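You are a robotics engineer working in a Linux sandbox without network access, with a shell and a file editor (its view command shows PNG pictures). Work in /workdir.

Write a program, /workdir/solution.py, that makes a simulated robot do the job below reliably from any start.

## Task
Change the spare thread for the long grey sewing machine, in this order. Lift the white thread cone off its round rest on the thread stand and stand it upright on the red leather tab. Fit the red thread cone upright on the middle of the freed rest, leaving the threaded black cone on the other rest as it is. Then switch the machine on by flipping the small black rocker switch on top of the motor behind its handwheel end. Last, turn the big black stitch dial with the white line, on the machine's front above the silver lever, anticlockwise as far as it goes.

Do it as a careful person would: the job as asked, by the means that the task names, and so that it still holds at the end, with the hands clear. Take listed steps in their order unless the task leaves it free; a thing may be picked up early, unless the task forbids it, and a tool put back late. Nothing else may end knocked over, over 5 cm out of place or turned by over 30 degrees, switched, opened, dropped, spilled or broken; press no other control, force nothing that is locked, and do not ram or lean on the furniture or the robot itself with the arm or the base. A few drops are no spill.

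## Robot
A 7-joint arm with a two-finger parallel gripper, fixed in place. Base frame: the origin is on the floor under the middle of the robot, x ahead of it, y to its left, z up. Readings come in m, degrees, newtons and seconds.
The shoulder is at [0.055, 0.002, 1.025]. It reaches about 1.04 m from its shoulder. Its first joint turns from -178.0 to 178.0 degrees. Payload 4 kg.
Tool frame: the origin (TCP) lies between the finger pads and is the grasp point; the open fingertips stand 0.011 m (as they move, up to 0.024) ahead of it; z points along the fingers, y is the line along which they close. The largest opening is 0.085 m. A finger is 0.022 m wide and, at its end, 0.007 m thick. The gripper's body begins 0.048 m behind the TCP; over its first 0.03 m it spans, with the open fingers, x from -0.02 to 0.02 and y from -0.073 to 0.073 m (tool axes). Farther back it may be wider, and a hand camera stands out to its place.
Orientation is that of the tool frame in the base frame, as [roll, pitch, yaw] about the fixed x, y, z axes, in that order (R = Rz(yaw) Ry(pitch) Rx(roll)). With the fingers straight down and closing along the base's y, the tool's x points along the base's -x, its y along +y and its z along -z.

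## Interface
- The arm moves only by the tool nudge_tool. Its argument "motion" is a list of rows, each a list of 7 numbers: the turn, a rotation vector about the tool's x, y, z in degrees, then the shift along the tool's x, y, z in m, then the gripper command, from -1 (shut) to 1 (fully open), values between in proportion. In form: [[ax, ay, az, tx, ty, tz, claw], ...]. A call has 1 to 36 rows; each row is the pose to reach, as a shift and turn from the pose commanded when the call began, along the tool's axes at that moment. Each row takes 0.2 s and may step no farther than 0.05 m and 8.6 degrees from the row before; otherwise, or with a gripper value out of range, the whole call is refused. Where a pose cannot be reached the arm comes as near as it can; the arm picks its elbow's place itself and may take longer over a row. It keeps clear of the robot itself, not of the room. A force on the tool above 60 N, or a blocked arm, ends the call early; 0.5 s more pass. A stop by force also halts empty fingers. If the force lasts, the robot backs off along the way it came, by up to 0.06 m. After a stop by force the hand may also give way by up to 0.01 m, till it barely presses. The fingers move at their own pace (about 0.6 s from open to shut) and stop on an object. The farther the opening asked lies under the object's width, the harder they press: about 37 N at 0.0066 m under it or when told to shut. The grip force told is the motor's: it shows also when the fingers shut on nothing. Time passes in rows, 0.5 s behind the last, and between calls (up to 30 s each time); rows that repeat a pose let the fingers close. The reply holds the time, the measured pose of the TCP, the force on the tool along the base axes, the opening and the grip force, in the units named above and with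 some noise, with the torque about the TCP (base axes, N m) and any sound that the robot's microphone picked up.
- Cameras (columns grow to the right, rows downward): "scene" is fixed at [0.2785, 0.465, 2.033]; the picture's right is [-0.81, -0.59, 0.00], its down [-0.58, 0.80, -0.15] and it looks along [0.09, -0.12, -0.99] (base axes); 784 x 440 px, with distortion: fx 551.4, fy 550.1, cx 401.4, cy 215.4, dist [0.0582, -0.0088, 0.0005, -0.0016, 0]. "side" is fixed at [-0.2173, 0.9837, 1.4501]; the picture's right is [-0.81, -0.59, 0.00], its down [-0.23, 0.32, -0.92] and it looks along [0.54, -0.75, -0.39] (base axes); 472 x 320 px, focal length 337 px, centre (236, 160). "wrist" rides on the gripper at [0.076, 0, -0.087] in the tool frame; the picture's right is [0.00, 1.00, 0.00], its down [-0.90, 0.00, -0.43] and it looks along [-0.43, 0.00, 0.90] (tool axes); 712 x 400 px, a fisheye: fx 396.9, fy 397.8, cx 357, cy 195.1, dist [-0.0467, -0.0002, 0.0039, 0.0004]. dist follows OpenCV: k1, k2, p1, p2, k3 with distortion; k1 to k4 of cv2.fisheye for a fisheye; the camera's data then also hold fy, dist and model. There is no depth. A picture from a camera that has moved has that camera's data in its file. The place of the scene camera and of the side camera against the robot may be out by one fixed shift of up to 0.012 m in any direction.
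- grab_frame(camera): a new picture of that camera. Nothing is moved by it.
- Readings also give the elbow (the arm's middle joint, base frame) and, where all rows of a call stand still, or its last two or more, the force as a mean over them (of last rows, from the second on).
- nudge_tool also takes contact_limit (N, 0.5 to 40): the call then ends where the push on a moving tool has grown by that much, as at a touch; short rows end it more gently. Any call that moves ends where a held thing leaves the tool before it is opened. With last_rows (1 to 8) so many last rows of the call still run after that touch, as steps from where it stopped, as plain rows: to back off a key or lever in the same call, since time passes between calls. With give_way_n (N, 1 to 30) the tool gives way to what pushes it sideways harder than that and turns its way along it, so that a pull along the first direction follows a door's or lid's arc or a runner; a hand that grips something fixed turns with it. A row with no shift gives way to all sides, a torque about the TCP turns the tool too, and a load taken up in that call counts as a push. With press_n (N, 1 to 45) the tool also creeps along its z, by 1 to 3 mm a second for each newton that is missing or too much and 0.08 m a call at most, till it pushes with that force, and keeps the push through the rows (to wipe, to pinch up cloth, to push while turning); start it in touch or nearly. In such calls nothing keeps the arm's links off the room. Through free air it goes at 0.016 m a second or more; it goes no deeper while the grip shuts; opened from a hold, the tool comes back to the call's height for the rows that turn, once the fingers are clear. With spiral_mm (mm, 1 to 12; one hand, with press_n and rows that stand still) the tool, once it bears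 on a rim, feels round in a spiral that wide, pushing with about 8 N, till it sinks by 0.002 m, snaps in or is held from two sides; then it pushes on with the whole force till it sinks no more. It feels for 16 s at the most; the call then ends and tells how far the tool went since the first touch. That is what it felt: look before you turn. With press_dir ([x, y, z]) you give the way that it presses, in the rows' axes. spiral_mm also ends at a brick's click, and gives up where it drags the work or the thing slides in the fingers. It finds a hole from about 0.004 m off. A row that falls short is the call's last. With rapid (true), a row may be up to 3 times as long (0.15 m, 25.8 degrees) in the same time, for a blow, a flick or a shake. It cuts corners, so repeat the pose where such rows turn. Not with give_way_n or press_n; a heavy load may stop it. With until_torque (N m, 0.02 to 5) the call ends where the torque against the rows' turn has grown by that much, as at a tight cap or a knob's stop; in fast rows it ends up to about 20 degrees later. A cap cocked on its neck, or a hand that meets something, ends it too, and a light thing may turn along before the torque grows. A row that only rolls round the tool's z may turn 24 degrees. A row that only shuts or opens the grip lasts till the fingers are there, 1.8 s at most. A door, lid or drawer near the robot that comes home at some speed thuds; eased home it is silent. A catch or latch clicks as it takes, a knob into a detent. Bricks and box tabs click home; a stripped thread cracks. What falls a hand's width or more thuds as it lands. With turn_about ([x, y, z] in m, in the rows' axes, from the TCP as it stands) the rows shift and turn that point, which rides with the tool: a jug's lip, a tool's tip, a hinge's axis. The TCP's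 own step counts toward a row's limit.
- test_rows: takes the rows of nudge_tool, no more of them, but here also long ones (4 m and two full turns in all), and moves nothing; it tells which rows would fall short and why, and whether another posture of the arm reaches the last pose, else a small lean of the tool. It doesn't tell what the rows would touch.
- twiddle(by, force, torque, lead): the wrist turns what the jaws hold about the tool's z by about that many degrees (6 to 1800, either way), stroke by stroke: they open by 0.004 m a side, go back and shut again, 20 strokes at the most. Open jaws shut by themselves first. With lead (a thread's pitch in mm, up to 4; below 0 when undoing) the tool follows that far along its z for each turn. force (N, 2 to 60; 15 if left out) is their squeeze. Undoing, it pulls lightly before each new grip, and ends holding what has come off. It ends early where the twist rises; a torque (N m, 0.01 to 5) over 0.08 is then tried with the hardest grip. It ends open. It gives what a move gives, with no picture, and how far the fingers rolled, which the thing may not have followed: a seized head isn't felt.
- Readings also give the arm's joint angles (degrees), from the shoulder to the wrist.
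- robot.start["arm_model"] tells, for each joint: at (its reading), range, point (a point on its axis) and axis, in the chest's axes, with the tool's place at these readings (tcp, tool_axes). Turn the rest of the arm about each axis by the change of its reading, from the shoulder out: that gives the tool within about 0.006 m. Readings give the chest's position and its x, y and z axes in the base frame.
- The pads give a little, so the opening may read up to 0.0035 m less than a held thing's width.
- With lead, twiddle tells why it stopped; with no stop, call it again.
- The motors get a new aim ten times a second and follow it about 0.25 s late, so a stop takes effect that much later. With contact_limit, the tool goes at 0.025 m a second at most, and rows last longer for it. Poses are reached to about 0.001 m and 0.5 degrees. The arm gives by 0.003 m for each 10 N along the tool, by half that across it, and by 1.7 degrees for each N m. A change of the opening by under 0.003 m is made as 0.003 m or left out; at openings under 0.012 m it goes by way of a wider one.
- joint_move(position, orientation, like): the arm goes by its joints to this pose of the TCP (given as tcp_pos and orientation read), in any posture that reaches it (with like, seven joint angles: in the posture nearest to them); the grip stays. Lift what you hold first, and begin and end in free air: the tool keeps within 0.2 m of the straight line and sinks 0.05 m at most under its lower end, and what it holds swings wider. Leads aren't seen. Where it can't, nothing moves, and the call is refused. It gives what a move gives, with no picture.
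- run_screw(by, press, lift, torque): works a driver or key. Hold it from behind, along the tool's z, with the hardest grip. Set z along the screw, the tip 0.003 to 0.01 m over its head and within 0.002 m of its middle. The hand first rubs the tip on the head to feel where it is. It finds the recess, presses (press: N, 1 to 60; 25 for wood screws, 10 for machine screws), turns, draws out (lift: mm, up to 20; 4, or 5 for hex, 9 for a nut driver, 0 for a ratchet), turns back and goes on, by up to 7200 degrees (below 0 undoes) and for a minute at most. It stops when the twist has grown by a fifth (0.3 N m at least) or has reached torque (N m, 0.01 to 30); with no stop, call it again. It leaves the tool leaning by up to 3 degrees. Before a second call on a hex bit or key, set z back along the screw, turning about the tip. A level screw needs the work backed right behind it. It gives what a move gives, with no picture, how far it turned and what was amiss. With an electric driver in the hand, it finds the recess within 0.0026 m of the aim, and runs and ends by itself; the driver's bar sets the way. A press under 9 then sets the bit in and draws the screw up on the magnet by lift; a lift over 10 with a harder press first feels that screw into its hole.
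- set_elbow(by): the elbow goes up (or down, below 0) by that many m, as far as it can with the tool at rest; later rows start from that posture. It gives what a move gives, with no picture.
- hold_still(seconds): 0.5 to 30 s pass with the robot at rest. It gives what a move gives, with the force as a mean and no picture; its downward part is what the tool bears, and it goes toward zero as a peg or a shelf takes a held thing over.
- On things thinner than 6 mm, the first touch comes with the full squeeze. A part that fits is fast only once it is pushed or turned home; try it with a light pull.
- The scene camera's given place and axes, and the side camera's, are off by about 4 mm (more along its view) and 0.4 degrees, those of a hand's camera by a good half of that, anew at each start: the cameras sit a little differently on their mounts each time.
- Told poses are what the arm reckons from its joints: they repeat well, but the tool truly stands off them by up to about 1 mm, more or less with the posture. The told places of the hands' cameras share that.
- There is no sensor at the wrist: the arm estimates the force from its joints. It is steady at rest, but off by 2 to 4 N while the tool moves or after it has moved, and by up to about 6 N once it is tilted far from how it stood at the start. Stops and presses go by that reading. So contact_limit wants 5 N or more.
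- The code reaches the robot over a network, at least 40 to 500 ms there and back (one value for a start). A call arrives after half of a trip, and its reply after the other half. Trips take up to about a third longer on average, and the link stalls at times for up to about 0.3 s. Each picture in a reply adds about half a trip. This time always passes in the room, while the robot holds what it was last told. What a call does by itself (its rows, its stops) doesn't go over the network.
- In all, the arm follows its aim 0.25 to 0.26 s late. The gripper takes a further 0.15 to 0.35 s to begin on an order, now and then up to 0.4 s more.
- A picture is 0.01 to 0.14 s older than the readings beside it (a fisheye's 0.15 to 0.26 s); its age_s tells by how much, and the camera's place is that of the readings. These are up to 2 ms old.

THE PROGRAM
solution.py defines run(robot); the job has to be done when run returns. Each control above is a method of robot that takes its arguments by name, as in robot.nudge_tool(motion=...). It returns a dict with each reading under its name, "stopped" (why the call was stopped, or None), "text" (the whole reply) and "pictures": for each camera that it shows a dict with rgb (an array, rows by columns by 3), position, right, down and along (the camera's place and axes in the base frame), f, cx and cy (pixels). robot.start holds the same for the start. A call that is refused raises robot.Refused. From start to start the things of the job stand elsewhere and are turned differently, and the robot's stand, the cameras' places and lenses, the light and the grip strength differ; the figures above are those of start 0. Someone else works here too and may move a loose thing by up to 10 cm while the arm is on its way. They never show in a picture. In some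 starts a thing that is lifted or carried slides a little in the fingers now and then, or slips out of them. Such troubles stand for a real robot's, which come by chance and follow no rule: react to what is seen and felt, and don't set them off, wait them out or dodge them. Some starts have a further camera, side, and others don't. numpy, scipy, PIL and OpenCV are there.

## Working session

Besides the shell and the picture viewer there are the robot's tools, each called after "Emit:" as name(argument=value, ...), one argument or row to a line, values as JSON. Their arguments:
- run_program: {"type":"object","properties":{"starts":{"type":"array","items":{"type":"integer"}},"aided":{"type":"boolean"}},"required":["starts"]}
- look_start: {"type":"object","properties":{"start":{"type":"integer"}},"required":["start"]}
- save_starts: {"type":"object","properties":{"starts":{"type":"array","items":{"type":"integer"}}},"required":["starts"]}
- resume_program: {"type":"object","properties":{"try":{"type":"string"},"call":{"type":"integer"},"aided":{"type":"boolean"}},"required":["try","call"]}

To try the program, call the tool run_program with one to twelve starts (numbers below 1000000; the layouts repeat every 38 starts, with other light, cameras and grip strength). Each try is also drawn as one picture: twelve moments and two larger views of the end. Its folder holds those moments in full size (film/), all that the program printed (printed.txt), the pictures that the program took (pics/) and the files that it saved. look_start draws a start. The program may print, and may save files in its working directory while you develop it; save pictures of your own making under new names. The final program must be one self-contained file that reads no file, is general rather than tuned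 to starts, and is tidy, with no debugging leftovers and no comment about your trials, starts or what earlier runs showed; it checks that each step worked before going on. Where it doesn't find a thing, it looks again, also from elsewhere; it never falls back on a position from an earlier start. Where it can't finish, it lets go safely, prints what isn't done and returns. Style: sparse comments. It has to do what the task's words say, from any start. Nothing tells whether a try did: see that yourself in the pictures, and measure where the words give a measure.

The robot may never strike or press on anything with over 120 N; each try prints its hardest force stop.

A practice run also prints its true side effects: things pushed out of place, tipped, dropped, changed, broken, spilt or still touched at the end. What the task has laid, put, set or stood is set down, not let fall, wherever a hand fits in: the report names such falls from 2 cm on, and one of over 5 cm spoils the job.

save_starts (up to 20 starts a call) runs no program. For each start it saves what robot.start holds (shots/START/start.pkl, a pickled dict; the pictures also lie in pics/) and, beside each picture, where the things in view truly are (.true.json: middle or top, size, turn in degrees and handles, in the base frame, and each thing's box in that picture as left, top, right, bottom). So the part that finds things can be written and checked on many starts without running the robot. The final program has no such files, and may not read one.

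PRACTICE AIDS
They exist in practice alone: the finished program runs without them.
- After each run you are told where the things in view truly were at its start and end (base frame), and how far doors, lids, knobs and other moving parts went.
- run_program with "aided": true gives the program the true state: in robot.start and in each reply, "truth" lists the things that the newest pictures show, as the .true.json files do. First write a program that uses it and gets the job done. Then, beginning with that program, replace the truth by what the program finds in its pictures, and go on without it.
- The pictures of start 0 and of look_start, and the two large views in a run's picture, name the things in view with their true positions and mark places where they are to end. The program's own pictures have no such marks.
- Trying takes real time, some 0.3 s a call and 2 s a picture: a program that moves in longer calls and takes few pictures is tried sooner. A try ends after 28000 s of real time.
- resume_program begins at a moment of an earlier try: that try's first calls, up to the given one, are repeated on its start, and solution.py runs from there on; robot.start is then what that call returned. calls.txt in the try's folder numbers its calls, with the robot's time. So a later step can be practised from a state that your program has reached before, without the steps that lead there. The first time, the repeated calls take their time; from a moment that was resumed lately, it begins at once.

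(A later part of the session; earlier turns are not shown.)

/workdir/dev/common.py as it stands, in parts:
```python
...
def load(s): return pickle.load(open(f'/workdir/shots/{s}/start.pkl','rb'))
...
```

```bash
cd /workdir && cat src/d_arm.py src/e_view.py src/g_eyes.py
```

```text
OPEN = 0.085
TAPER = 0.15  # how much narrower a cone gets for each unit of its height


@dataclass
class Options:
    """Ways of the tool; each option is a way's number, its first and last posture, and a cost."""
    ways: np.ndarray
    way: np.ndarray
    first: np.ndarray
    last: np.ndarray
    cost: np.ndarray

    def cheapest(self, extra, count=15):
        total = self.cost + extra
        return [k for k in np.argsort(total)[:count] if total[k] < total.min() + 2]


class Arm:
    """Moves the robot; poses are in the bench frame."""

    def __init__(self, robot):
        self.robot = robot
        self.kin = Kinematics(robot.start["arm_model"], robot.start["chest position"])
        self.room = Room(self.kin)
        self.claw, self.held = 1.0, None
        self.read(robot.start)
        self.aimed = self.measured

    def read(self, reply):
        self.reply = reply
        self.measured = pose(reply["tcp_pos"], Rotation.from_euler("xyz", reply["orientation"], True).as_matrix())
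        self.q = np.radians(reply["joint angles"])
        self.gap = reply["finger_gap"]
        if reply.get("stopped"):
            self.aimed = self.measured
        if self.held is not None:
            self.feel_hold()

    def hold(self, cone):
        self.held, self.width = inverse(self.tool) @ cone, self.gap

    def feel_hold(self):
        """A cone that slides down lets the fingers close by its taper."""
        if self.gap < 0.02 or self.reply["grasp_force"] < 5 or "left the tool" in (self.reply["stopped"] or ""):
            cone, self.held = self.tool @ self.held, None
            raise Dropped(cone)
        self.held = self.held @ pose(Z * (self.gap - self.width) / TAPER)
        self.width = self.gap

    @property
    def bench(self):
        return np.eye(4) if self.room.bench is None else self.room.bench

    @property
    def tool(self):
        return inverse(self.bench) @ self.measured

    @property
    def target(self):
        return inverse(self.bench) @ self.aimed

    @property
    def force(self):
        return self.bench[:3, :3].T @ self.reply["wrist_force"]

    def rows(self, poses, **options):
        """One row for each pose; tells why the arm stopped early, if it did."""
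        for k in range(0, len(poses), 36):
            steps = [inverse(self.target) @ T for T in poses[k:k + 36]]
            motion = [[*Rotation.from_matrix(D[:3, :3]).as_rotvec(degrees=True).tolist(), *D[:3, 3].tolist(),
                       self.claw] for D in steps]
            reply = self.robot.nudge_tool(motion=motion, **options)
            self.aimed = self.aimed @ steps[-1]
            self.read(reply)
            if reply["stopped"] or "out of reach" in reply["text"]:
                self.aimed = self.measured
                return reply["stopped"] or "out of reach"
        return None

    def line(self, *goals, step=0.02, **options):
        poses = [self.target]
        for goal in goals:
            poses += between(poses[-1], goal, step, 5)
        return self.rows(poses[1:], **options)

    def fingers(self, gap):
        self.held, self.claw = None, float(np.clip(2 * gap / OPEN - 1, -1, 1))
        self.rows([self.target] * 3)

    def rate(self, ways, gap, skip=None, least=0.002, costs=0):
        """The postures from which each way (a list of poses) can be followed."""
        ways = np.array(ways)
        way, first = self.kin.postures(self.bench @ ways[:, 0])
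        q, clear, slack = first, np.full(len(first), 1.0), np.full(len(first), 90.0)
        for k in range(ways.shape[1]):
            q, reached = self.kin.follow(q, self.bench @ ways[way, k], 4)
            slack = np.minimum(slack, self.kin.slack(q))
            clear = np.minimum(clear, self.room.clearance(q, gap, None, skip))
            keep = reached & (slack > 4) & (clear > least)
            way, first, q, clear, slack = (a[keep] for a in (way, first, q, clear, slack))
        cost = 6 * np.exp(-clear / 0.015) + 5 * np.exp(-slack / 8) + np.broadcast_to(costs, len(ways))[way]
        return Options(ways, way, first, q, cost)

    def reach(self, options, upright=True):
        """Go to the first pose of the cheapest option; gives its way's number."""
        barred = np.zeros(len(options.way))
        for _ in range(6):
            order = options.cheapest(barred + apart(options.first, [self.q])[:, 0])
            if not order:
                break
            _, path, k = self.room.route(self.q, options.first[order], options.cost[order], self.gap, self.held, upright)
            if path is None:
                barred[order] = np.inf
            elif self.travel(path):
                return options.way[order[k]]
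            else:
                barred[order[k]] += 1
        raise Failed("there is no clear way for the arm")

    def travel(self, path):
        """Follow a joint path; False if it has to be planned anew from where the arm is."""
        gap = self.gap
        for a, b in zip(path, path[1:]):
            pieces = int(np.ceil(np.abs(b - a).max() / np.radians(60)))
            for q in np.linspace(a, b, pieces + 1)[1:]:
                T = self.kin.links(q[None])[0, 7]
                if abs(self.gap - gap) > 0.008 * TAPER:
                    return False
                try:
                    reply = self.robot.joint_move(
                        position=T[:3, 3].tolist(), like=np.degrees(q).tolist(),
                        orientation=Rotation.from_matrix(T[:3, :3]).as_euler("xyz", True).tolist())
                except self.robot.Refused:
                    return False
                self.read(reply)
                self.aimed = self.measured
                if reply["stopped"]:
                    raise Failed(f"the arm was stopped on its way ({reply['stopped']})")
                if np.abs(self.q - q).max() > np.radians(20):
                    return False
        return True


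LIGHT, GREEN, RED = range(3)


def camera_pose(picture):
    axes = np.column_stack([picture["right"], picture["down"], picture["along"]])
    return pose(picture["position"], Rotation.from_matrix(axes).as_matrix())


def ramp(value, low, high):
    return np.clip((value - low) / (high - low), 0, 1)


class View:
    """A picture as logarithmic light, green and red channels, with its camera's pose."""

    def __init__(self, picture, camera):
        self.camera = camera
        self.focal = vec(picture["f"], picture.get("fy", picture["f"]))
        self.centre = vec(picture["cx"], picture["cy"])
        self.dist, self.fisheye = picture.get("dist", np.zeros(5)), picture.get("model") == "fisheye"
        rgb = np.log(cv2.GaussianBlur(np.float32(picture["rgb"]), (0, 0), 0.7) + 12)
        pixels = rgb[::4, ::4].reshape(-1, 3)
        pale = pixels[(np.ptp(pixels, axis=1) < 0.22) & (pixels.max(1) < np.log(262))]
        pale = pale if len(pale) > 200 else pixels
        r, g, b = np.moveaxis(rgb - np.median(pale[pale[:, 1] >= np.percentile(pale[:, 1], 70)], 0), 2, 0)
        self.channels = np.dstack([(r + g + b) / 3, g - b - np.maximum(r - g, 0), r - g - np.maximum(g - b, 0) / 2])
        self.size, self.blind = vec(*r.shape[::-1]), np.zeros(r.shape, bool)

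    def without(self, *bodies):
        """The same view, blind to what the convex bodies (sets of points) cover."""
        mask = np.zeros(self.blind.shape, np.uint8)
        for body in bodies:
            cv2.fillConvexPoly(mask, cv2.convexHull(np.int32(self.project(body))), 1)
        view = copy(self)
        view.blind = self.blind | (cv2.dilate(mask, np.ones((7, 7), np.uint8)) > 0)
        return view

    def eye(self, T):
        return apply(inverse(T), self.camera[:3, 3])

    def project(self, P):
        x, y, z = np.moveaxis(apply(inverse(self.camera), P), -1, 0)
        k = self.dist
        if self.fisheye:
            r = np.hypot(x, y) + 1e-12
            t = np.arctan2(r, z)
            scale = t * np.polyval([*k[3::-1], 1], t * t) / r
            return np.stack([x * scale, y * scale], -1) * self.focal + self.centre
        x, y = x / np.maximum(z, 1e-3), y / np.maximum(z, 1e-3)
        r2 = np.minimum(x * x + y * y, 2)
        scale = np.polyval([k[4], k[1], k[0], 1], r2) + 2 * k[2] * y + 2 * k[3] * x
        return np.stack([x * scale + k[3] * r2, y * scale + k[2] * r2], -1) * self.focal + self.centre

    def sample(self, uv):
        return np.stack([ndimage.map_coordinates(self.channels[..., c], np.moveaxis(uv[..., ::-1], -1, 0),
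                                                 order=1, mode="nearest") for c in range(3)], -1)

    def read(self, P):
        """The colours at points, and whether they lie in the picture's free part."""
        uv = self.project(P)
        u, v = np.moveaxis(np.clip(np.rint(uv), 0, self.size - 1).astype(int), -1, 0)
        return self.channels[v, u], ((uv > 3) & (uv < self.size - 4)).all(-1) & ~self.blind[v, u]


@dataclass
class Outline:
    """Points on edges, each with a point further along its edge, one inside it, and its look.

    The look weighs the channels so that the inside is the higher side; all zeros accept any edge.
    """
    points: np.ndarray
    ahead: np.ndarray
    inside: np.ndarray
    look: np.ndarray

    def only(self, keep):
        return Outline(*(part[keep] for part in vars(self).values()))


DARK, PALE, GREENER, REDDER, ANY = vec(-1, 0, 0), vec(1, 0, 0), vec(0, 2, 0), vec(0, 0, 1), vec(0, 0, 0)


def joined(*outlines):
    return Outline(*(np.vstack(parts) for parts in zip(*(vars(o).values() for o in outlines))))


def edge(a, b, inward, look, n=12):
    a, b = np.array(a, float), np.array(b, float)
    points = a + (np.arange(n)[:, None] + 0.5) / n * (b - a)
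    return Outline(points, points + 1e-3 * unit(b - a), points + 1e-3 * np.array(inward), np.tile(look, (n, 1)))


def ring(middle, radius, look, degrees=np.arange(0, 360, 10.0), axes=np.eye(3)):
    points, ahead, inside = (middle + r * level(degrees + d) @ axes.T
                             for r, d in ((radius, 0), (radius, 1), (radius - 1e-3, 0)))
    return Outline(points, ahead, inside, np.tile(look, (len(degrees), 1)))


def oblong(middle, a, b, look, n=10):
    """The straight parts of a level rectangle with half sides a and b."""
    return joined(*(edge(middle + s * u - 0.75 * v, middle + s * u + 0.75 * v, -s * unit(u), look, n)
                    for u, v in ((a * X, b * Y), (b * Y, a * X)) for s in (1, -1)))


def edge_profiles(view, outline, T, reach):
    """Pixels, inward normals and the edge strength at each whole pixel along the normals."""
    uv, ahead, inside = (view.project(apply(T, P)) for P in (outline.points, outline.ahead, outline.inside))
    normal = unit((ahead - uv) @ [[0, 1], [-1, 0]] + 1e-12)
    normal *= np.sign(np.sum(normal * (inside - uv), 1, keepdims=True))
    profile = view.sample(uv[:, None] + np.arange(-reach - 2, reach + 3)[:, None] * normal[:, None])
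    change = profile[:, 2:] - profile[:, :-2]
    signed = np.einsum("nkc,nc->nk", change, outline.look)
    return uv, normal, np.where(outline.look.any(1)[:, None], signed, np.linalg.norm(change, axis=2))


def fit(view, model, T, freedom, reaches=(8, 5, 3, 2), faint=0.06, needed=0.5):
    """Move a model onto the picture's edges; gives its pose and the share of its outline that is met.

    model(eye) is the outline seen from an eye, both in the model's own frame; freedom is how far it
    may well shift along (m) and turn about (degrees) its own axes; the needed share must be in view.
    """
    first, freedom, x, share = T, np.array(freedom, float), np.zeros(6), 0.0

    def moved(x):
        step = x * freedom
        return first @ pose(step[:3], Rotation.from_rotvec(step[3:], degrees=True).as_matrix())

    for reach in reaches:
        outline = model(view.eye(moved(x)))
        shown = view.read(apply(moved(x), outline.points))[1]
        if shown.mean() < needed:
            return first, 0.0
        outline = outline.only(shown)
        uv, normal, strength = edge_profiles(view, outline, moved(x), reach)
        before, here, after = strength[:, :-2], strength[:, 1:-1], strength[:, 2:]
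        offsets = np.arange(-reach, reach + 1)
        peaks = np.where((here >= before) & (here > after) & (here > faint), here, 0)
        best = np.arange(len(uv)), (np.sqrt(peaks) * np.exp(-0.5 * (offsets / reach) ** 2)).argmax(1)
        bend = np.minimum(before[best] - 2 * here[best] + after[best], -1e-6)
        found = offsets[best[1]] + np.clip((before[best] - after[best]) / (2 * bend), -0.5, 0.5)
        weight = np.minimum(peaks[best] / (3 * faint), 1)

        def misses(x):
            return np.sum((view.project(apply(moved(x), outline.points)) - uv) * normal, 1) - found

        for _ in range(4):
            miss = misses(x)
            J = np.column_stack([(misses(x + 1e-3 * e) - miss) / 1e-3 for e in np.eye(6)])
            w = weight / (1 + (miss / (0.4 * reach)) ** 2) ** 2 / 4
            x = x - np.linalg.solve(J.T @ (w[:, None] * J) + np.eye(6), J.T @ (w * miss) + x)
        share = np.mean((np.abs(misses(x)) < 1.5) & (weight > 0))
    return moved(x), float(share)


HEADINGS = np.arange(0, 360, 15)


class Eyes:
    """Takes pictures and places their cameras in the bench frame."""

    def __init__(self, arm):
        self.arm, self.mounts = arm, []
        picture = arm.robot.start["pictures"]["wrist"]
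        self.mount = self.told = inverse(arm.measured) @ camera_pose(picture)
        self.calibrate(picture)

    def calibrate(self, picture):
        if len(self.mounts) < 3 and self.arm.gap > OPEN - 0.001:
            mount = find_mount(picture, self.told, self.arm.gap)
            if mount is not None:
                self.mounts.append(mount[:3, 3])
                self.mount = pose(np.median(self.mounts, 0), self.told[:3, :3])

    def grab(self, camera):
        return self.arm.robot.grab_frame(camera=camera)["pictures"][camera]

    def wrist(self):
        """The hand camera's view, without what the fingers cover."""
        self.arm.read(self.arm.robot.hold_still(seconds=0.5))
        picture, tool = self.grab("wrist"), self.arm.tool
        self.calibrate(picture)
        tip, y = fingertip(self.arm.gap), self.arm.gap / 2
        pad, link = ((0, 0), (0.009, 0), (0, 0.038), (0.016, 0.038)), ((0, 0.038), (0.035, 0.038), (0.035, 0.08), (0, 0.08))
        return View(picture, tool @ self.mount).without(*(
            apply(tool, [(x, s * (y + side), tip - back) for x in (-0.012, 0.012) for side, back in corners])
            for s in (1, -1) for corners in (pad, link)))

    def look(self, target, distance, heading, pitch, spread=45, skip=None):
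        """A hand camera's view of a target, from about this heading and pitch."""
        ways, costs = [], []
        for dh in np.arange(-spread, spread + 1, 15):
            for dp in (0, -12, 12, -24):
                for roll, cost in ((0, 0), (180, 0.5), (90, 1), (-90, 1)):
                    R = aim(heading + dh, pitch + dp, roll) @ turn(Z, 90)
                    eye = target - distance * R[:, 2]
                    if not self.arm.room.hides(eye, target[None], skip)[0]:
                        ways.append([pose(eye, R) @ inverse(self.mount)])
                        costs.append(cost + 4 * abs(dh) / spread + abs(dp) / 6)
        if not ways:
            raise Failed("there is no clear view")
        self.arm.reach(self.arm.rate(ways, self.arm.gap, least=0.015, costs=costs))
        return self.wrist()
```

```bash
cd /workdir && cat src/f_find.py
```

```text
STRIP_X, STRIP_Y = (-0.572, 0.5), (-0.42, -0.267)
ROLL, ROLL_RADIUS = vec(0.031, -0.0915, TABLE), 0.124
OTHER_REST = vec(0.066, -0.176, REST_TOP)
TAB = vec(0.055, 0.03, 0.003)  # half length, half width, thickness
ROCKER = vec(-0.171, -0.059, 1.013)
DIAL, DIAL_RADIUS, DIAL_DEPTH = vec(-0.325, 0.009, 0.925), 0.0275, 0.02
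CONE_RADII = {"white": (0.0272, 0.0198), "red": (0.0293, 0.0223)}  # at the heights of CONE_LEVELS
CONE_LEVELS, FLANGE = (0.015, 0.095), 0.033
CONE_HULL = np.vstack([r * level(np.arange(0, 360, 15)) + h * Z
                       for h, r in ((0, FLANGE), (0.105, 0.024), (CONE_HEIGHT, 0.014))])


def finger_outline(gap):
    tip, parts = fingertip(OPEN), []
    for s in (1, -1):
        y = s * gap / 2
        parts += [edge((0.0083, y + s * 0.001, tip), (0.0083, y + s * 0.006, tip), -Z, DARK, 10),
                  edge((0.007, y, tip), (-0.008, y, tip), -Z, DARK),
                  edge((-0.011, y, tip - 0.003), (-0.011, y, tip - 0.034), X, DARK, 20)]
    return joined(*parts)


def bench_outline(eye):
    (x0, x1), (y0, y1) = STRIP_X, STRIP_Y
    few = np.arange(0, 360, 30.0)
    return joined(edge((x0, y0, TABLE), (x1, y0, TABLE), Y, GREENER, 30),
                  edge((x0, y1, TABLE), (x1, y1, TABLE), -Y, GREENER, 50),
                  edge((x0, y0, TABLE), (x0, y1, TABLE), X, GREENER),
                  edge((x0 + 0.002, y1, TABLE), (x0 + 0.002, 0.1, TABLE), X, PALE, 20),
                  ring(ROLL, ROLL_RADIUS, DARK, np.arange(150, 300, 5.0)),
                  ring(vec(0.0375, -0.0705, 0.865), 0.0143, DARK, few),
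                  ring(vec(-0.2441, -0.0118, 1.037), 0.0102, DARK, few),
                  ring(vec(-0.2487, 0.0132, 1.037), 0.0133, DARK, few),
                  ring(vec(-0.2526, -0.2015, 0.9835), 0.0068, DARK, few, turn(X, 90)),
                  ring(REST_TOP * Z, 0.0564, DARK, few), ring(OTHER_REST, 0.0564, DARK, few))


def cone_outline(name, eye):
    (h0, h1), (r0, r1) = CONE_LEVELS, CONE_RADII[name]
    facing = np.degrees(np.arctan2(eye[1], eye[0]))
    half = np.degrees(np.arccos(np.clip((r0 + (r1 - r0) * (eye[2] - h0) / (h1 - h0)) / np.hypot(*eye[:2]), -1, 1)))
    front = facing + np.linspace(-half, half, 24)
    steep, body = eye[2] > 4 * np.hypot(*eye[:2]), REDDER if name == "red" else ANY
    parts = [ring(0.001 * Z, FLANGE, ANY, front if eye[2] > 0 else np.arange(0, 360, 15.0))]
    if steep:
        parts.append(ring(0.103 * Z, r1 - 0.0005, body, facing + np.arange(120, 241, 10.0)))
    if half < 150:
        parts += [edge(r0 * side + h0 * Z, r1 * side + h1 * Z, -side, body, 5 if steep else 14)
                  for side in level(facing + vec(half, -half))]
    if eye[2] > CONE_HEIGHT + 0.02:
        parts.append(ring(CONE_HEIGHT * Z, 0.01, DARK, np.arange(0, 360, 20.0)))
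    else:
        parts.append(ring(CONE_HEIGHT * Z, 0.012, ANY, front[::3]))
    if name == "red":
        parts.append(ring(0.1217 * Z, 0.0131, -REDDER, front[1:-1:2]))
        if not steep:
            parts.append(ring(0.0108 * Z, 0.029, REDDER, front[2:-2:2]))
    return joined(*parts)


def find_mount(picture, told, gap):
    """The hand camera's pose on the tool, from where the open fingers show."""
    view, outline = View(picture, told), finger_outline(gap)
    tries = [fit(view, lambda eye: outline, pose(d), (0.003, 0.003, 0.003, 0, 0, 0), (12, 8, 4, 2), 0.1)
             for d in (0 * Y, 0.003 * Y, -0.003 * Y)]
    T, share = max(tries, key=lambda t: t[1])
    return inverse(T) @ told if share > 0.85 else None


def find_bench(view):
    """The bench's rough pose, from its green strip and its dark webbing roll."""
    floor, patch = (np.stack([*np.meshgrid(a, a), np.zeros((len(a), len(a)))], -1)
                    for a in (np.arange(-160, 161) * 0.01, np.arange(-80, 81) * 0.01))
    colours, shown = view.read(floor + TABLE * Z)
    green = np.float32(ramp(colours[..., GREEN], 0.1, 0.22) * shown)
    dark = np.float32(ramp(-colours[..., LIGHT], 0.4, 0.75) * shown)
    best = 0.42, None
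    for yaw in range(0, 360, 3):
        x, y, _ = np.moveaxis(patch @ turn(Z, yaw), -1, 0)
        off_strip = np.maximum.reduce([STRIP_X[0] - x, x - STRIP_X[1], STRIP_Y[0] - y, y - STRIP_Y[1]])
        off_roll = np.hypot(x - ROLL[0], y - ROLL[1]) - ROLL_RADIUS
        score = 0
        for seen, off, weight in ((green, off_strip, 0.7), (dark, off_roll, 0.3)):
            inner, outer = off < 0, (off > 0) & (off < 0.06)
            score += weight * cv2.filter2D(seen, -1, np.float32(inner / inner.sum() - outer / outer.sum()))
        if score.max() > best[0]:
            best = score.max(), pose(floor.reshape(-1, 3)[score.argmax()], turn(Z, yaw))
    return best[1]


def fit_bench(view, T, freedom):
    """Tries places across the strip first, as its long edges settle all but the place along it."""
    for axis in (1, 0):
        T, share = max((fit(view, bench_outline, shifted(T, d * T[:3, axis]), freedom, (8, 5, 3, 2), needed=0.2)
                        for d in np.linspace(-0.035, 0.035, 11)), key=lambda t: t[1])
    return T if share > 0.45 else None


def placings(points, turns):
    poses = np.tile(np.eye(4), (len(points), len(turns), 1, 1))
    poses[..., :3, :3], poses[..., :3, 3] = turns, points[:, None]
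    return poses.reshape(-1, 4, 4)


def grid(middle, radius, step):
    a = np.arange(-round(radius / step), round(radius / step) + 1) * step
    points = np.stack([*np.meshgrid(a, a), np.zeros((len(a), len(a)))], -1).reshape(-1, 3)
    return middle + points[np.linalg.norm(points, axis=1) <= radius]


def peaks(poses, scores, count, least):
    """The best poses that are not alike."""
    scores, marks = scores.copy(), apply_each(poses, 0.05 * np.eye(3)).reshape(len(poses), 9)
    for _ in range(count):
        if len(scores) and scores.max() > least:
            k = scores.argmax()
            yield poses[k]
            scores[np.linalg.norm(marks - marks[k], axis=1) < 0.02] = 0


def coloured(name, colours):
    if name == "red":
        return ramp(colours[..., RED], 0.25, 0.45)
    return ramp(colours[..., LIGHT], -0.8, -0.5) * ramp(-np.abs(colours[..., 1:]).max(-1), -0.22, -0.14)


def find_cone(view, name, feet, lying=False):
    """The pose of a cone whose foot's middle is near one of the given points on a support."""
    if lying:
        slope = np.degrees(np.arctan((FLANGE - CONE_RADII[name][1]) / 0.107))
        poses = placings(feet + FLANGE * Z, turn(Z, np.arange(0, 360, 12)) @ turn(Y, 90 + slope))
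    else:
        poses = placings(feet, [np.eye(3)])
    colours, shown = view.read(apply_each(poses, vec(0, 0, 0.06)[None])[:, 0])
    poses = poses[shown]
    eyes = np.einsum("nij,ni->nj", poses[:, :3, :3], view.camera[:3, 3] - poses[:, :3, 3])
    facing = poses.copy()
    facing[:, :3, :3] = poses[:, :3, :3] @ turn(Z, np.degrees(np.arctan2(eyes[:, 1], eyes[:, 0])))
    # Pairs of a point on the thread and one beside it: sides, foot, then the shoulder from front to back.
    pairs = [(r * level(s * 45) + h * Z, (r + 0.008) * s * Y + h * Z) for s in (1, -1)
             for h in (0.035, 0.055, 0.075, 0.095) for r in [np.interp(h, CONE_LEVELS, CONE_RADII[name])]]
    pairs += [(0.026 * level(a) + 0.025 * Z, 0.041 * level(a) - 0.008 * lying * Z) for a in (-60, -20, 20, 60)]
    pairs += [(0.019 * level(a) + 0.108 * Z, (CONE_HEIGHT + 0.008 * lying) * Z) for a in (0, 40, -40, 80, -80, 120, -120)]
    (inner, shown), (outer, _) = (view.read(apply_each(facing, np.array(P))) for P in zip(*pairs))
    met = shown * coloured(name, inner) * ramp(np.linalg.norm(inner - outer, axis=2), 0.02, 0.15)
    scores = np.where(angle(eyes - CONE_HEIGHT * Z, Z) < 15, met[:, -7:].mean(1), met[:, :-2].mean(1))
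    freedom = (0.001, 0.01, 0.01, 6, 1, 0) if lying else (0.01, 0.01, 0, 0, 0, 0)
    best = None, 0.55
    for guess in peaks(poses, scores, 30, 0.2):
        T, share = fit(view, lambda eye: cone_outline(name, eye), guess, freedom, reaches(view, guess), 0.04, 0.6)
        if share > best[1] and (lying or share > 0.8 or hollow(view, T)):
            best = T, share
    return best


def hollow(view, T):
    """Whether a standing cone's top shows a pale rim round a darker hole."""
    spokes = np.arange(0.002, 0.0145, 0.001)[:, None, None] * level(np.arange(0, 360, 30)) + CONE_HEIGHT * Z
    colours = view.sample(view.project(apply(T, spokes)))
    hole, rim = np.percentile(colours[:7, :, LIGHT], 25), colours[7:]
    return ((rim[..., LIGHT] > hole + 0.15) & (rim[..., RED] < 0.4)).any(0).mean() > 0.8 and colours[:5, :, RED].max() < 0.4


def reaches(view, T, size=0.008):
    """Search lengths in pixels for a guess that may be off by a size."""
    first = int(np.clip(size * view.focal[0] / np.linalg.norm(view.eye(T)), 3, 16))
    return first, max(3, first // 2), 3, 2


def find_tab(view, middles, needed=0.6):
    colours, shown = view.read(middles)
    red = middles[shown & (coloured("red", colours) > 0.5)]
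    if not len(red):
        return None, 0
    poses = placings(middles[cdist(middles, red).min(1) < 0.04], turn(Z, np.arange(0, 180, 10)))
    inside = np.array([(x, y, 0) for x in np.linspace(-0.047, 0.047, 6) for y in (-0.022, 0, 0.022)])
    (inner, seen_in), (outer, seen_out) = (view.read(apply_each(poses, P)) for P in (
        inside, oblong(0 * Z, TAB[0] + 0.007, TAB[1] + 0.007, ANY, 4).points))
    leather = coloured("red", inner) * ramp(-inner[..., RED], -0.9, -0.75)
    scores = (seen_in * (2 * leather - 1)).mean(1) - (seen_out * coloured("red", outer)).mean(1)
    outline = oblong(0 * Z, TAB[0] - 0.0015, TAB[1] - 0.0015, REDDER)
    best = None, 0.6
    for guess in peaks(poses, scores, 3, 0.15):
        T, share = fit(view, lambda eye: outline, guess, (0.01, 0.01, 0, 0, 0, 8), reaches(view, guess), needed=needed)
        if share > best[1]:
            best = T, share
    return best


def find_near(view, outline, place, freedom, needed=0.5):
    """The place of a fixed part, searched for round where it belongs on the bench."""
    across = np.eye(3)[np.argsort(freedom)[1:]] * 0.004
    tries = [fit(view, outline, pose(place + d), (*freedom, 0, 0, 0), reaches(view, pose(place), 0.003), needed=needed)
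             for d in (0 * X, *across, *-across)]
    T, share = max(tries, key=lambda t: t[1])
    return (T[:3, 3] if share > 0.55 else None), share


def find_rest(view):
    outline = joined(ring(vec(-0.001, 0, -0.0012), 0.0564, DARK), ring(vec(-0.001, 0, -0.0046), 0.0668, ANY))
    return find_near(view, lambda eye: outline, REST_TOP * Z, (0.006, 0.006, 0), 0.4)


def find_rocker(view):
    outline = joined(oblong(vec(-0.0003, 0.0006, 0.0005), 0.0125, 0.0094, DARK),
                     oblong(vec(0.0039, 0.0002, 0.005), 0.0024, 0.0009, PALE, 4))
    return find_near(view, lambda eye: outline, ROCKER, (0.006, 0.006, 0))


def find_dial(view):
    """The middle of the dial's face."""
    def outline(eye):
        degrees, axes = np.arange(0, 360, 5.0), turn(Y, 90)
        rear = level(degrees) @ axes.T @ unit(eye) > 0.1
        return joined(ring(0 * X, 0.0266, DARK, degrees[~rear], axes), ring(0.016 * X, 0.0275, DARK, degrees[rear], axes))
    return find_near(view, outline, DIAL, (0, 0.006, 0.006))


def read_dial(view, face):
    """How many degrees the white line stands anticlockwise of the top."""
    degrees = np.arange(-180, 180, 0.5)
    spokes = face + np.linspace(0.012, 0.023, 12)[:, None, None] * (turn(-X, degrees) @ Z)
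    light = view.sample(view.project(spokes))[..., LIGHT].mean(0)
    light = np.clip(light - (np.median(light) + light.max()) / 2, 0, None)
    off = (degrees - degrees[light.argmax()] + 180) % 360 - 180
    if light.max() < 0.15 or light[np.abs(off) > 15].any():
        return None
    return degrees[light.argmax()] + np.average(off, weights=light)
```

```bash
cd /workdir && ls dev runs | head -80 && cat dev/x3.py
```

```text
dev:
ba.py
base.py
common.py
dry.sh
fake.py
fing.py
geo.py
hooks.py
lay.py
m.py
meas.py
mont.py
ortho.py
summ.py
t1.py
t10.py
t2.py
t3.py
t4.py
t5.py
t6.py
t7.py
t8.py
t9.py
viz.py
x1.py
x2.py
x3.py
x4.py
x5.py
x6.py
zoom.py

runs:
003_start0
004_start21
005_start3
006_start10
006_start3
007_start0
007_start1
007_start2
007_start3
007_start4
007_start5
008_start0
008_start17
008_start2
008_start21
008_start24
008_start26
008_start35
008_start7
HEADINGS=np.arange(0,360,15)
def extra(a):
    return [l for l in a.reply['text'].split('\n') if l.split(':')[0] not in('time','tcp_pos','orientation','wrist_force','wrist_torque','finger_gap','grasp_force','joint angles','elbow','chest position','chest axes','mean force') and 'joints allow' not in l]
def log(a,what):
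    print(what,'t',a.reply['time'],a.tool[:3,3],'F',a.force.round(1),'M',(a.bench[:3,:3].T@a.reply['wrist_torque']).round(2),'gap',a.gap,a.reply['grasp_force'],'q',np.degrees(a.q).round(),a.reply['stopped'],extra(a))
def grip_height(pitch): return 0.085 if pitch<=45 else 0.093
def way_out(room,foot,skip):
    best=None
    for d in [0*X]+list(0.06*level(np.arange(0,360,22.5))):
        feet=foot+np.array([0.015*Z,0.018*Z+d/2,0.02*Z+d,0.06*Z+d,0.1*Z+d])
        gaps=(room.free(feet[:,None]+CONE_BALLS[:,:3],skip,False)-CONE_BALLS[:,3]).min(1)
        score=np.minimum(gaps,0.025).mean()-0.02*np.linalg.norm(d)
        if best is None or score>best[0]: best=score,feet-foot
    return best[1]
def pick_ways(room,foot,name,pitch):
    out=way_out(room,foot,name); ways=[]
    for h in HEADINGS:
        G=pose(foot+grip_height(pitch)*Z,aim(h,pitch)); z=G[:3,2]
        ways.append([shifted(G,-0.1*z),shifted(G,-0.05*z),G]+[shifted(G,d) for d in out])
    return ways
def rate_pick(a,foot,name,pitch):
    return a.rate(pick_ways(a.room,foot,name,pitch),OPEN,name)
def rate_place(a,foot,name,pitch):
    return a.rate([w[::-1] for w in pick_ways(a.room,foot,name,pitch)],0.07,name)
def pair(a,src,dst,name,p):
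    pick,place=rate_pick(a,src,name,p),rate_place(a,dst,name,p)
    if not len(pick.cost) or not len(place.cost): return None
    flips=(np.sign(pick.last[:,None,[1,5]])!=np.sign(place.first[:,[1,5]])).sum(2)
    pick.cost+=(1.5*apart(pick.last,place.first)+flips+place.cost).min(1)+abs(p-30)/40
    return pick
def choose_pitch(a,src,dst,name):
    res={}
    for p in (20,30,40,50,60):
        o=pair(a,src,dst,name,p)
        if o: res[p]=(o.cost+apart(o.first,[a.q])[:,0]).min()
    print('pitch',{k:round(float(v),1) for k,v in res.items()})
    if not res: raise Failed('no grasp')
    return min(res,key=res.get)
def cones(a,o):
    return [(apply(inverse(a.bench),t['centre']),t['tilt']) for t in o.get('truth',[]) if t['name']=='thread cone']
def transfer(a,name,dst):
    src=a.room.cones[name][:3,3]
    pitch=choose_pitch(a,src,dst(),name)
    o=pair(a,src,dst(),name,pitch); w=o.ways[a.reach(o)]
    log(a,'pre'); snap(a,name+'_pre')
    o=a.robot.grab_frame(camera='scene'); print(cones(a,o))
    new=min((c for c,_ in cones(a,o)),key=lambda c:np.linalg.norm(c-src-.0675*Z))-.0675*Z
    if np.linalg.norm(new-src)>.005:
        print('MOVED',new-src); src=new; a.room.cones[name]=pose(src)
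        o=pair(a,src,dst(),name,pitch); w=o.ways[a.reach(o)]
    a.line(w[2]); log(a,'at')
    a.fingers(0); log(a,'shut'); snap(a,name+'_shut')
    a.held=inverse(a.tool)@pose(src); del a.room.cones[name]
    a.line(*w[3:],step=.01); log(a,'lifted'); snap(a,name+'_lift'); print(cones(a,a.robot.grab_frame(camera='scene')))
    for k in range(3):
        d=dst()
        o=rate_place(a,d,name,pitch); w=o.ways[a.reach(o)]; log(a,'over'); snap(a,name+'_over')
        if np.linalg.norm(dst()-d)<.005: break
        print('DST MOVED')
    a.line(*w[1:5]); log(a,'low'); snap(a,name+'_low'); print(cones(a,a.robot.grab_frame(camera='scene')))
    a.line(shifted(w[5],-.008*Z),step=.001,contact_limit=6); log(a,'touch')
    a.fingers(.07); log(a,'open'); a.held=None; a.room.cones[name]=pose(d)
    a.line(w[-1]); log(a,'back'); snap(a,name+'_back'); a.fingers(OPEN)
def tip_pose(R,point):
    corners=np.array([(x,y,.024) for x in(-.011,.011) for y in(-.007,.007)])@R.T
    low=corners[corners[:,2]<corners[:,2].min()+.0005].mean(0)
    return pose(point-low,R)
def switch(a):
    a.fingers(0); ways=[];cost=[]
    P=ROCKER+vec(.006,0,.006)
    for pitch in (70,60,50):
        for h,c in ((0,0),(30,1),(-30,1),(60,1.5),(-60,1.5),(90,2),(-90,2)):
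            for roll in (0,180,90,-90):
                G=tip_pose(aim(h,pitch,roll),P); ways.append([shifted(G,d*Z) for d in(.06,.03,.012)]); cost.append(c+(70-pitch)/15)
    o=a.rate(ways,0); o.cost+=np.array(cost)[o.way]; k=a.reach(o); w=ways[k]; print('switch way',k//28,k//4%7,k%4); log(a,'over'); snap(a,'sw0')
    a.line(shifted(w[2],-.008*Z)); log(a,'near'); snap(a,'sw1')
    for i in range(14):
        a.line(shifted(w[2],-(.009+.001*i)*Z)); print(i,round(a.tool[2,3]-w[2][2,3]+.012,4),a.force.round(1),extra(a))
        if a.force[2]>20: break
    a.line(w[0]); snap(a,'sw2'); print([t for t in a.robot.grab_frame(camera='wrist')['truth'] if 'switch' in t['name']])
def about_dial(T,deg):
    return pose(DIAL,turn(X,deg))@pose(-DIAL)@T
def dial(a):
    a.fingers(.072); ways=[];cost=[]; info=[]
    for tilt in (0,15,30,45,60):
        for roll in (0,180):
            for spin in (10,20,30,40,50,60):
                R=aim(0,tilt,roll); s=np.sin(np.radians(tilt))
                G=pose(vec(MACHINE_FRONT-.005-.011*s,*DIAL[1:])-fingertip(.055)*R[:,2]-.007*s*s*Z,R)
                G=about_dial(G,spin); z=G[:3,2]
                ways.append([shifted(G,-.07*z),shifted(G,-.035*z),G]+[about_dial(G,-d) for d in(15,30,45,60,70)]+[about_dial(shifted(G,-.05*z),-65)]); cost.append(tilt/20); info.append((tilt,roll,spin))
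    o=a.rate(ways,.058); o.cost+=np.array(cost)[o.way]; print('dial ways',len(o.way))
    k=a.reach(o); w=ways[k]; print('dial way',info[k]); log(a,'pre'); snap(a,'di0')
    a.line(w[2],step=.01); log(a,'at'); snap(a,'di1')
    a.fingers(.05); log(a,'shut')
    for d in range(6,75,6):
        st=a.rows([about_dial(w[2],-d+k) for k in(4,2,0)],until_torque=.6); log(a,f'turn {d}')
        if st: break
    a.fingers(.072); T=a.tool; a.line(shifted(T,-.06*T[:3,2])); snap(a,'di2')
def run(robot):
    a,T,B=setup(robot)
    def tab():
        for t in robot.grab_frame(camera='scene')['truth']:
            if t['name']=='leather tab': T['leather tab']=t
        return apply(inverse(B),T['leather tab']['centre'])*vec(1,1,0)+.823*Z
    for f in (lambda:transfer(a,'white',tab),lambda:transfer(a,'red',lambda:REST_TOP*Z),lambda:switch(a),lambda:dial(a)):
        try: f()
        except Failed as e: print('FAILED',e); return
```

```bash
cd /workdir && cat dev/x5.py; echo ------; cat dev/x6.py; echo ------; cat dev/hooks.py; echo ------; cat dev/fake.py; echo -----; cat dev/t10.py; echo ----; cat dev/viz.py dev/common.py
```

```text
def grip_height(pitch): return {20:.05,30:.055,40:.075,50:.093,60:.093}[pitch]
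GL=[]
def wrap(robot):
    class W:
        def __getattr__(s,n):
            f=getattr(robot,n)
            if n not in('nudge_tool','joint_move'): return f
            def g(**k):
                o=f(**k)
                if o['grasp_force']>5 or (GL and GL[-1][3]>5): GL.append((n[0],o['time'],round(o['finger_gap']*1000,1),o['grasp_force'],round(o['tcp_pos'][2],3),(o['stopped'] or '')[:45],'thud' in o['text']))
                return o
            return g
    return W()
def transfer(a,name,dst):
    src=a.room.cones[name][:3,3]
    res={}
    for p in (20,30,40,50):
        o=pair(a,src,dst(),name,p)
        if o: res[p]=(o.cost+apart(o.first,[a.q])[:,0]).min()+(p>30)*3
    pitch=min(res,key=res.get)
    o=pair(a,src,dst(),name,pitch); w=o.ways[a.reach(o)]
    o=a.robot.grab_frame(camera='scene')
    new=min((c for c,_ in cones(a,o)),key=lambda c:np.linalg.norm(c-src-.0675*Z))-.0675*Z
    if .005<np.linalg.norm(new-src)<.15:
        print('MOVED',new-src); src=new; a.room.cones[name]=pose(src)
        o=pair(a,src,dst(),name,pitch); w=o.ways[a.reach(o)]
    a.line(w[2]); a.fingers(0); g0=a.gap
    a.held=inverse(a.tool)@pose(src); del a.room.cones[name]
    for T in w[3:]:
        if a.line(T,step=.01): raise Failed('lost')
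    d=dst()
    o=rate_place(a,d,name,pitch); w=o.ways[a.reach(o)]
    if a.gap<.01: raise Failed('lost')
    if np.linalg.norm(dst()-d)>.005:
        print('DST MOVED',dst()-d); d=dst(); o=rate_place(a,d,name,pitch); w=o.ways[a.reach(o)]
    if abs(a.gap-g0)>.001: snap(a,name+'_over'); print(name,'slid',cones(a,a.robot.grab_frame(camera='wrist')),a.tool[:3,3])
    a.line(*w[1:5],shifted(w[5],-.008*Z),step=.005,contact_limit=6)
    print(name,'pitch',pitch,'touch',round(a.tool[2,3]-w[5][2,3],4))
    T=a.tool
    a.fingers(.07); a.held=None; a.room.cones[name]=pose(d)
    a.line(shifted(T,-.1*T[:3,2])); a.fingers(OPEN)
def run(robot):
    a,T,B=setup(wrap(robot))
    def tab():
        for t in robot.grab_frame(camera='scene')['truth']:
            if t['name']=='leather tab': T['leather tab']=t
        return apply(inverse(B),T['leather tab']['centre'])*vec(1,1,0)+.823*Z
    for f in (lambda:transfer(a,'white',tab),lambda:transfer(a,'red',lambda:REST_TOP*Z)):
        try: f()
        except Failed as e: print('FAILED',e); break
        finally:
            print(' '.join(f"{n}{t}:{g}/{z}{' '+s if s else ''}{' THUD' if h else ''}" for n,t,g,F,z,s,h in GL)); GL.clear()
------
def run(robot):
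    T,B=tru(robot.start); a=Arm(robot); a.room.bench=B
    a.room.cones={n:pose(apply(inverse(B),T[n]['centre'])-Z*.0675) for n in('red','white')}
    e=Eyes(a); last={}; gf=robot.grab_frame
    class W:
        def __getattr__(s,n): return getattr(robot,n)
        def grab_frame(s,camera): last['o']=gf(camera=camera); return last['o']
    a.robot=W()
    def keep(name,v):
        o=last['o']; pickle.dump(dict(pic=o['pictures']['wrist'],tool=a.tool,bench=a.bench,gap=a.gap,truth=o.get('truth'),T=T,camera=v.camera,blind=v.blind,mounts=list(e.mounts),told=e.told),open(name+'.pkl','wb'))
    def pre(name):
        ways=[];cost=[]
        for p,h in((20,.05),(30,.05),(40,.062),(50,.076)):
            for s in HEADINGS:
                G=a.room.cones[name]@pose(h*Z,aim(s,p)); ways.append([shifted(G,-.1*G[:3,2]),G]); cost.append(abs(p-30)/10)
        a.reach(a.rate(ways,OPEN,name,costs=cost)); return e.wrist()
    for name,f in (('over',lambda:e.look(vec(-.25,-.24,TABLE),.46,90,80)),('white',lambda:pre('white')),('switch',lambda:e.look(ROCKER,.17,0,78,90)),('red',lambda:pre('red')),('dial',lambda:e.look(DIAL,.19,0,24))):
        try: keep(name,f())
        except Failed as x: print(name,x)
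    print([((m-e.told[:3,3])*1000).round(1).tolist() for m in e.mounts])
------


import pickle
np.set_printoptions(precision=4,suppress=True,linewidth=160)
def tru(o):
    T={}
    for t in o['truth']:
        n=t['name']
        if n=='thread cone': n='white' if t['centre'][2]>1 else 'red'
        T.setdefault(n,t)
    ax=T['stitch length dial']['axis']; o=np.array(T['free spool rest']['top']); o[2]=0
    return T,pose(o,turn(Z,np.degrees(np.arctan2(ax[1],ax[0]))))
------
import sys,time,os; sys.path.insert(0,'/workdir/dev'); sys.path.insert(0,'/workdir')
import common, solution as S
from solution import *
class Fake:
    class Refused(Exception): pass
    def __init__(s,n):
        s.start=common.load(n); s.start['truth']=common.things(n); s.kin=Kinematics(s.start['arm_model'],s.start['chest position']); s.o=dict(s.start,stopped=None,text=''); s.n=0
    def joint_move(s,position,orientation,like):
        s.n+=1; s.o=dict(s.o,tcp_pos=position,orientation=orientation,**{'joint angles':like}); return s.o
    def hold_still(s,seconds): return s.o
    def grab_frame(s,camera): return s.o
    def nudge_tool(s,motion,**k):
        T0=pose(s.o['tcp_pos'],Rotation.from_euler('xyz',s.o['orientation'],True).as_matrix()); q=np.radians(s.o['joint angles'])[None]
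        for r in motion:
            T=T0@pose(r[3:6],Rotation.from_rotvec(r[:3],degrees=True).as_matrix()); q,_=s.kin.follow(q,T[None])
        g=(r[6]+1)/2*.085
        s.o=dict(s.o,tcp_pos=T[:3,3],orientation=Rotation.from_matrix(T[:3,:3]).as_euler('xyz',True),finger_gap=max(g,.048) if g<.01 and not getattr(s,'empty',0) else g,grasp_force=40 if g<.06 else 0,**{'joint angles':np.degrees(q[0])}); return s.o
if __name__=='__main__':
    os.chdir('/tmp')
    for n in sys.argv[1:]:
        t=time.time(); print('START',n); f=Fake(int(n)); S.run(f); print('TIME',round(time.time()-t,1),'moves',f.n)
-----
from viz import *
import time
room=Room.__new__(Room); room.cones={}
def table(step,z=TABLE):
    P=grid(vec(-.25,-.2,z),.45,step); return P[(P[:,0]>-.57)&(P[:,1]>-.42)&(room.free(P+.01*Z,supports=False)>.015)]
def e(T,p): return 'None' if T is None else str((np.asarray(T)[:3,3] if np.ndim(T)==2 else T)[:3].__sub__(p).__mul__(1000).round().astype(int)).replace(' ',',')
def things(v,red,tab):
    C,s1=find_cone(v,'red',table(.005))
    Tb,s2=find_tab(v if C is None else v.without(apply(C,CONE_HULL)),table(.006,TABLE+.003))
    return f"red {e(C,red)} {s1:.2f} tab {e(Tb,tab[:3,3])} {s2:.2f}"
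if 'w' in sys.argv:
  for (s,d),(_,w),(_,r),(_,sw),(_,di) in zip(*(shots(n) for n in('over','white','red','switch','dial'))):
    F=fit_bench(d['view'],pose([.018,-.018,0],turn(Z,1)),(.02,.02,0,0,0,2))
    C,s1=find_cone(w['view'],'white',grid(REST_TOP*Z,.05,.004)); R,s2=find_rest(w['view'].without(apply(C,CONE_HULL)))
    C2,s3=find_cone(r['view'],'red',grid(true_red(r)+.002,.13,.005)*vec(1,1,0)+TABLE*Z); K,s4=find_rocker(sw['view']); D,s5=find_dial(di['view'])
    print(s,e(apply(F,[-.2,-.2,0]),[-.2,-.2,0]),np.degrees(F[1,0]).round(1),things(d['view'],true_red(d),true_tab(d)),f"| W {e(C,REST_TOP*Z)} {s1:.2f} rest {e(R,REST_TOP*Z)} {s2:.2f} R {e(C2,true_red(r))} {s3:.2f} sw {e(K,ROCKER)} {s4:.2f} di {e(D,DIAL)} {s5:.2f} {read_dial(di['view'],D):.1f}")
if 's' in sys.argv:
  for s in range(40):
    o=common.load(s); T,yaw,org=common.truth(s); B=pose(org,turn(Z,np.degrees(yaw))); d=dict(T=T,bench=B)
    p=o['pictures']['scene']; cam=camera_pose(p); v=View(p,cam); R=find_bench(v); F=fit_bench(v,R,(.015,.015,.008,.4,.4,2))
    v.camera=inverse(F)@cam; t=time.time()
    print(s,things(v,true_red(d),true_tab(d)).replace(',,',','),end=' | ' if s%2==0 else '\n')
  print(time.time()-t)
----
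import cv2,numpy as np,sys
sys.path.insert(0,'/workdir'); sys.path.insert(0,'/workdir/dev')
import common
from lib import *
np.set_printoptions(precision=1,suppress=True,linewidth=170)
def crop(pic,view,items,k=3,pad=25,size=None,gamma=.7,box=None,label=''):
    """items: (points in the view's frame, colour)"""
    uvs=[(view.project(P),c) for P,c in items]; a=np.vstack([u for u,_ in uvs]); h,w=pic['rgb'].shape[:2]
    if box is None:
        lo=np.clip(a.min(0)-pad,0,[w-10,h-10]); hi=np.clip(a.max(0)+pad,10,[w,h]); box=(*lo.astype(int),*hi.astype(int))
    x0,y0,x1,y1=box
    if size: k=min(size[0]/(x1-x0),size[1]/(y1-y0))
    im=(255*(pic['rgb'][y0:y1,x0:x1,::-1]/255.)**gamma).astype(np.uint8); im=cv2.resize(im,None,fx=k,fy=k,interpolation=cv2.INTER_CUBIC)
    for u,c in uvs:
        for p in (u-[x0,y0]+.5)*k-.5:
            if np.abs(p).max()<5000: cv2.circle(im,tuple(np.round(p*16).astype(int)),18,c,-1,cv2.LINE_AA,4)
    if size:
        o=np.zeros((size[1],size[0],3),np.uint8); im=im[:size[1],:size[0]]; o[:im.shape[0],:im.shape[1]]=im; im=o
    if label: cv2.putText(im,str(label),(3,14),0,.5,(0,255,255),1,cv2.LINE_AA)
    return im
def sheet(ims,nc,path='/workdir/v/a.png'):
    ims=list(ims)
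    while len(ims)%nc: ims.append(ims[0]*0)
    cv2.imwrite(path,np.vstack([np.hstack(ims[i:i+nc]) for i in range(0,len(ims),nc)]))
R_,G_,B_,Y_,M_=(0,0,255),(0,255,0),(255,120,0),(0,255,255),(255,0,255)
import pickle,glob
def shot(path):
    d=pickle.load(open(path,'rb')); d['view']=View(d['pic'],d['camera']); d['view'].blind=d['blind']; return d
def shots(name,run='008'): return [(p.split('start')[1].split('/')[0],shot(p)) for p in sorted(glob.glob(f'/workdir/runs/{run}_start*/{name}.pkl'))]
def true_red(d): return apply(inverse(d['bench']),d['T']['red']['centre'])*vec(1,1,0)+TABLE*Z
def true_tab(d):
    t=d['T']['leather tab']; return inverse(d['bench'])@pose([*t['centre'][:2],TABLE+.003],turn(Z,t['yaw']+90))
import pickle,json,numpy as np,cv2
def load(s): return pickle.load(open(f'/workdir/shots/{s}/start.pkl','rb'))
def things(s):
    out=[]
    for c in ('scene','side','wrist'):
        try: out+=json.load(open(f'/workdir/shots/{s}/pics/000_{c}.true.json'))['things']
        except FileNotFoundError: pass
    return out
def Rz(a):
    c,s=np.cos(a),np.sin(a); return np.array([[c,-s,0],[s,c,0],[0,0,1.]])
def truth_from(th):
    T={}
    for t in th:
        n=t['name']
        if n=='thread cone': n='white' if t['centre'][2]>1 else 'red'
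        T.setdefault(n,t)
    ax=T['stitch length dial']['axis'] if 'stitch length dial' in T else None
    yaw=np.arctan2(ax[1],ax[0])
    o=np.array(T['free spool rest']['top']); o[2]=0
    return T,yaw,o
def truth(s): return truth_from(things(s))
```

View /workdir/start0/pics/000_scene.png

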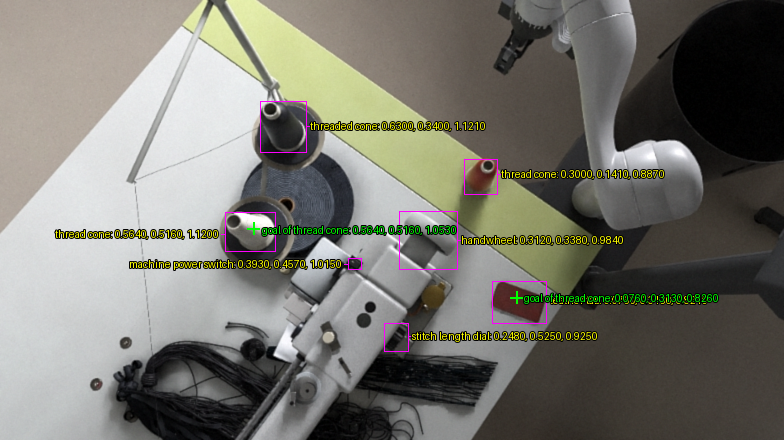

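```bash
cd /workdir && ls runs/007_start3 runs/007_start3/pics | head -40; cat runs/007_start3/printed.txt | cut -c1-900; python3 - <<'E'
import json
d=json.load(open('/workdir/shots/3/pics/000_scene.true.json'))
for t in d['things']: print(t)
E
```

```text
runs/007_start3:
calls.txt
film
film.png
pics
printed.txt
red_over.pkl
solution.py

runs/007_start3/pics:
000_scene.json
000_scene.png
000_side.json
000_side.png
000_wrist.json
000_wrist.png
001_scene.json
001_scene.png
002_scene.json
002_scene.png
003_scene.json
003_scene.png
004_scene.json
004_scene.png
005_scene.json
005_scene.png
010_scene.json
010_scene.png
020_scene.json
020_scene.png
027_scene.json
027_scene.png
038_scene.json
038_scene.png
051_wrist.json
051_wrist.png
052_wrist.json
052_wrist.png
white pitch 30 touch 0.0039
n14.9:48.0/1.107 n15.9:48.0/1.123 n16.8:48.0/1.126 n17.7:48.0/1.127 n19.4:48.0/1.167 n21.1:48.0/1.208 j24.2:48.0/1.269 j27.0:48.0/1.132 j29.6:48.0/1.038 j32.8:47.3/0.978 n38.6:47.3/0.882 stopped in row 24: the force on the tool chan n40.3:70.0/0.882
red slid [(array([-0.465, -0.273,  0.89 ]), 0), (array([0.  , 0.  , 1.22]), 1)] [-0.001   0.0008  1.2078]
red pitch 30 touch 0.0003
n54.1:52.4/0.875 n55.2:52.4/0.889 n56.1:52.4/0.892 n57.0:52.4/0.894 n58.5:52.4/0.935 n60.2:52.4/0.975 j63.6:51.3/1.152 j67.1:51.3/1.231 j68.4:51.3/1.208 n74.5:51.3/1.108 stopped in row 24: the force on the tool chan n76.0:70.0/1.108
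{'name': 'thread cone', 'centre': [0.614, 0.516, 1.12], 'size': [0.066, 0.066, 0.135], 'yaw': 90.0, 'tilt': 0, 'foot_top_z': [1.053, 1.188], 'box': [203, 313, 257, 355]}
{'name': 'leather tab', 'centre': [0.147, 0.243, 0.821], 'size': [0.06, 0.11, 0.003], 'yaw': 19.0, 'tilt': 0, 'foot_top_z': [0.82, 0.823], 'box': [480, 174, 521, 230]}
{'name': 'thread cone', 'centre': [0.414, 0.23, 0.887], 'size': [0.066, 0.066, 0.135], 'yaw': -119.0, 'tilt': 0, 'foot_top_z': [0.82, 0.955], 'box': [358, 170, 390, 206]}
{'name': 'free spool rest', 'top': [0.614, 0.516, 1.053], 'size': [0.08, 0.08], 'yaw': 90.0}
{'name': 'machine power switch', 'centre': [0.443, 0.457, 1.015], 'moves': 'turns', 'axis': [0.0, 1.0, 0.0], 'pivot': [0.443, 0.457, 1.013], 'now': -12.0, 'shut_open': [-12.0, 12.0], 'box': [340, 297, 352, 305]}
{'name': 'stitch length dial', 'centre': [0.298, 0.525, 0.925], 'handles': [[0.298, 0.525, 0.925]], 'moves': 'turns', 'axis': [1.0, 0.0, 0.0], 'pivot': [0.307, 0.525, 0.925], 'now': 60.0, 'shut_open': [0.0, 120.0], 'box': [422, 325, 432, 356]}
{'name': 'handwheel', 'centre': [0.362, 0.338, 0.984], 'handles': [[0.362, 0.325, 0.984]], 'moves': 'turns', 'axis': [0.0, 1.0, 0.0], 'pivot': [0.362, 0.341, 0.984], 'now': 0.0, 'shut_open': [0.0, 360.0], 'box': [366, 216, 427, 266]}
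```

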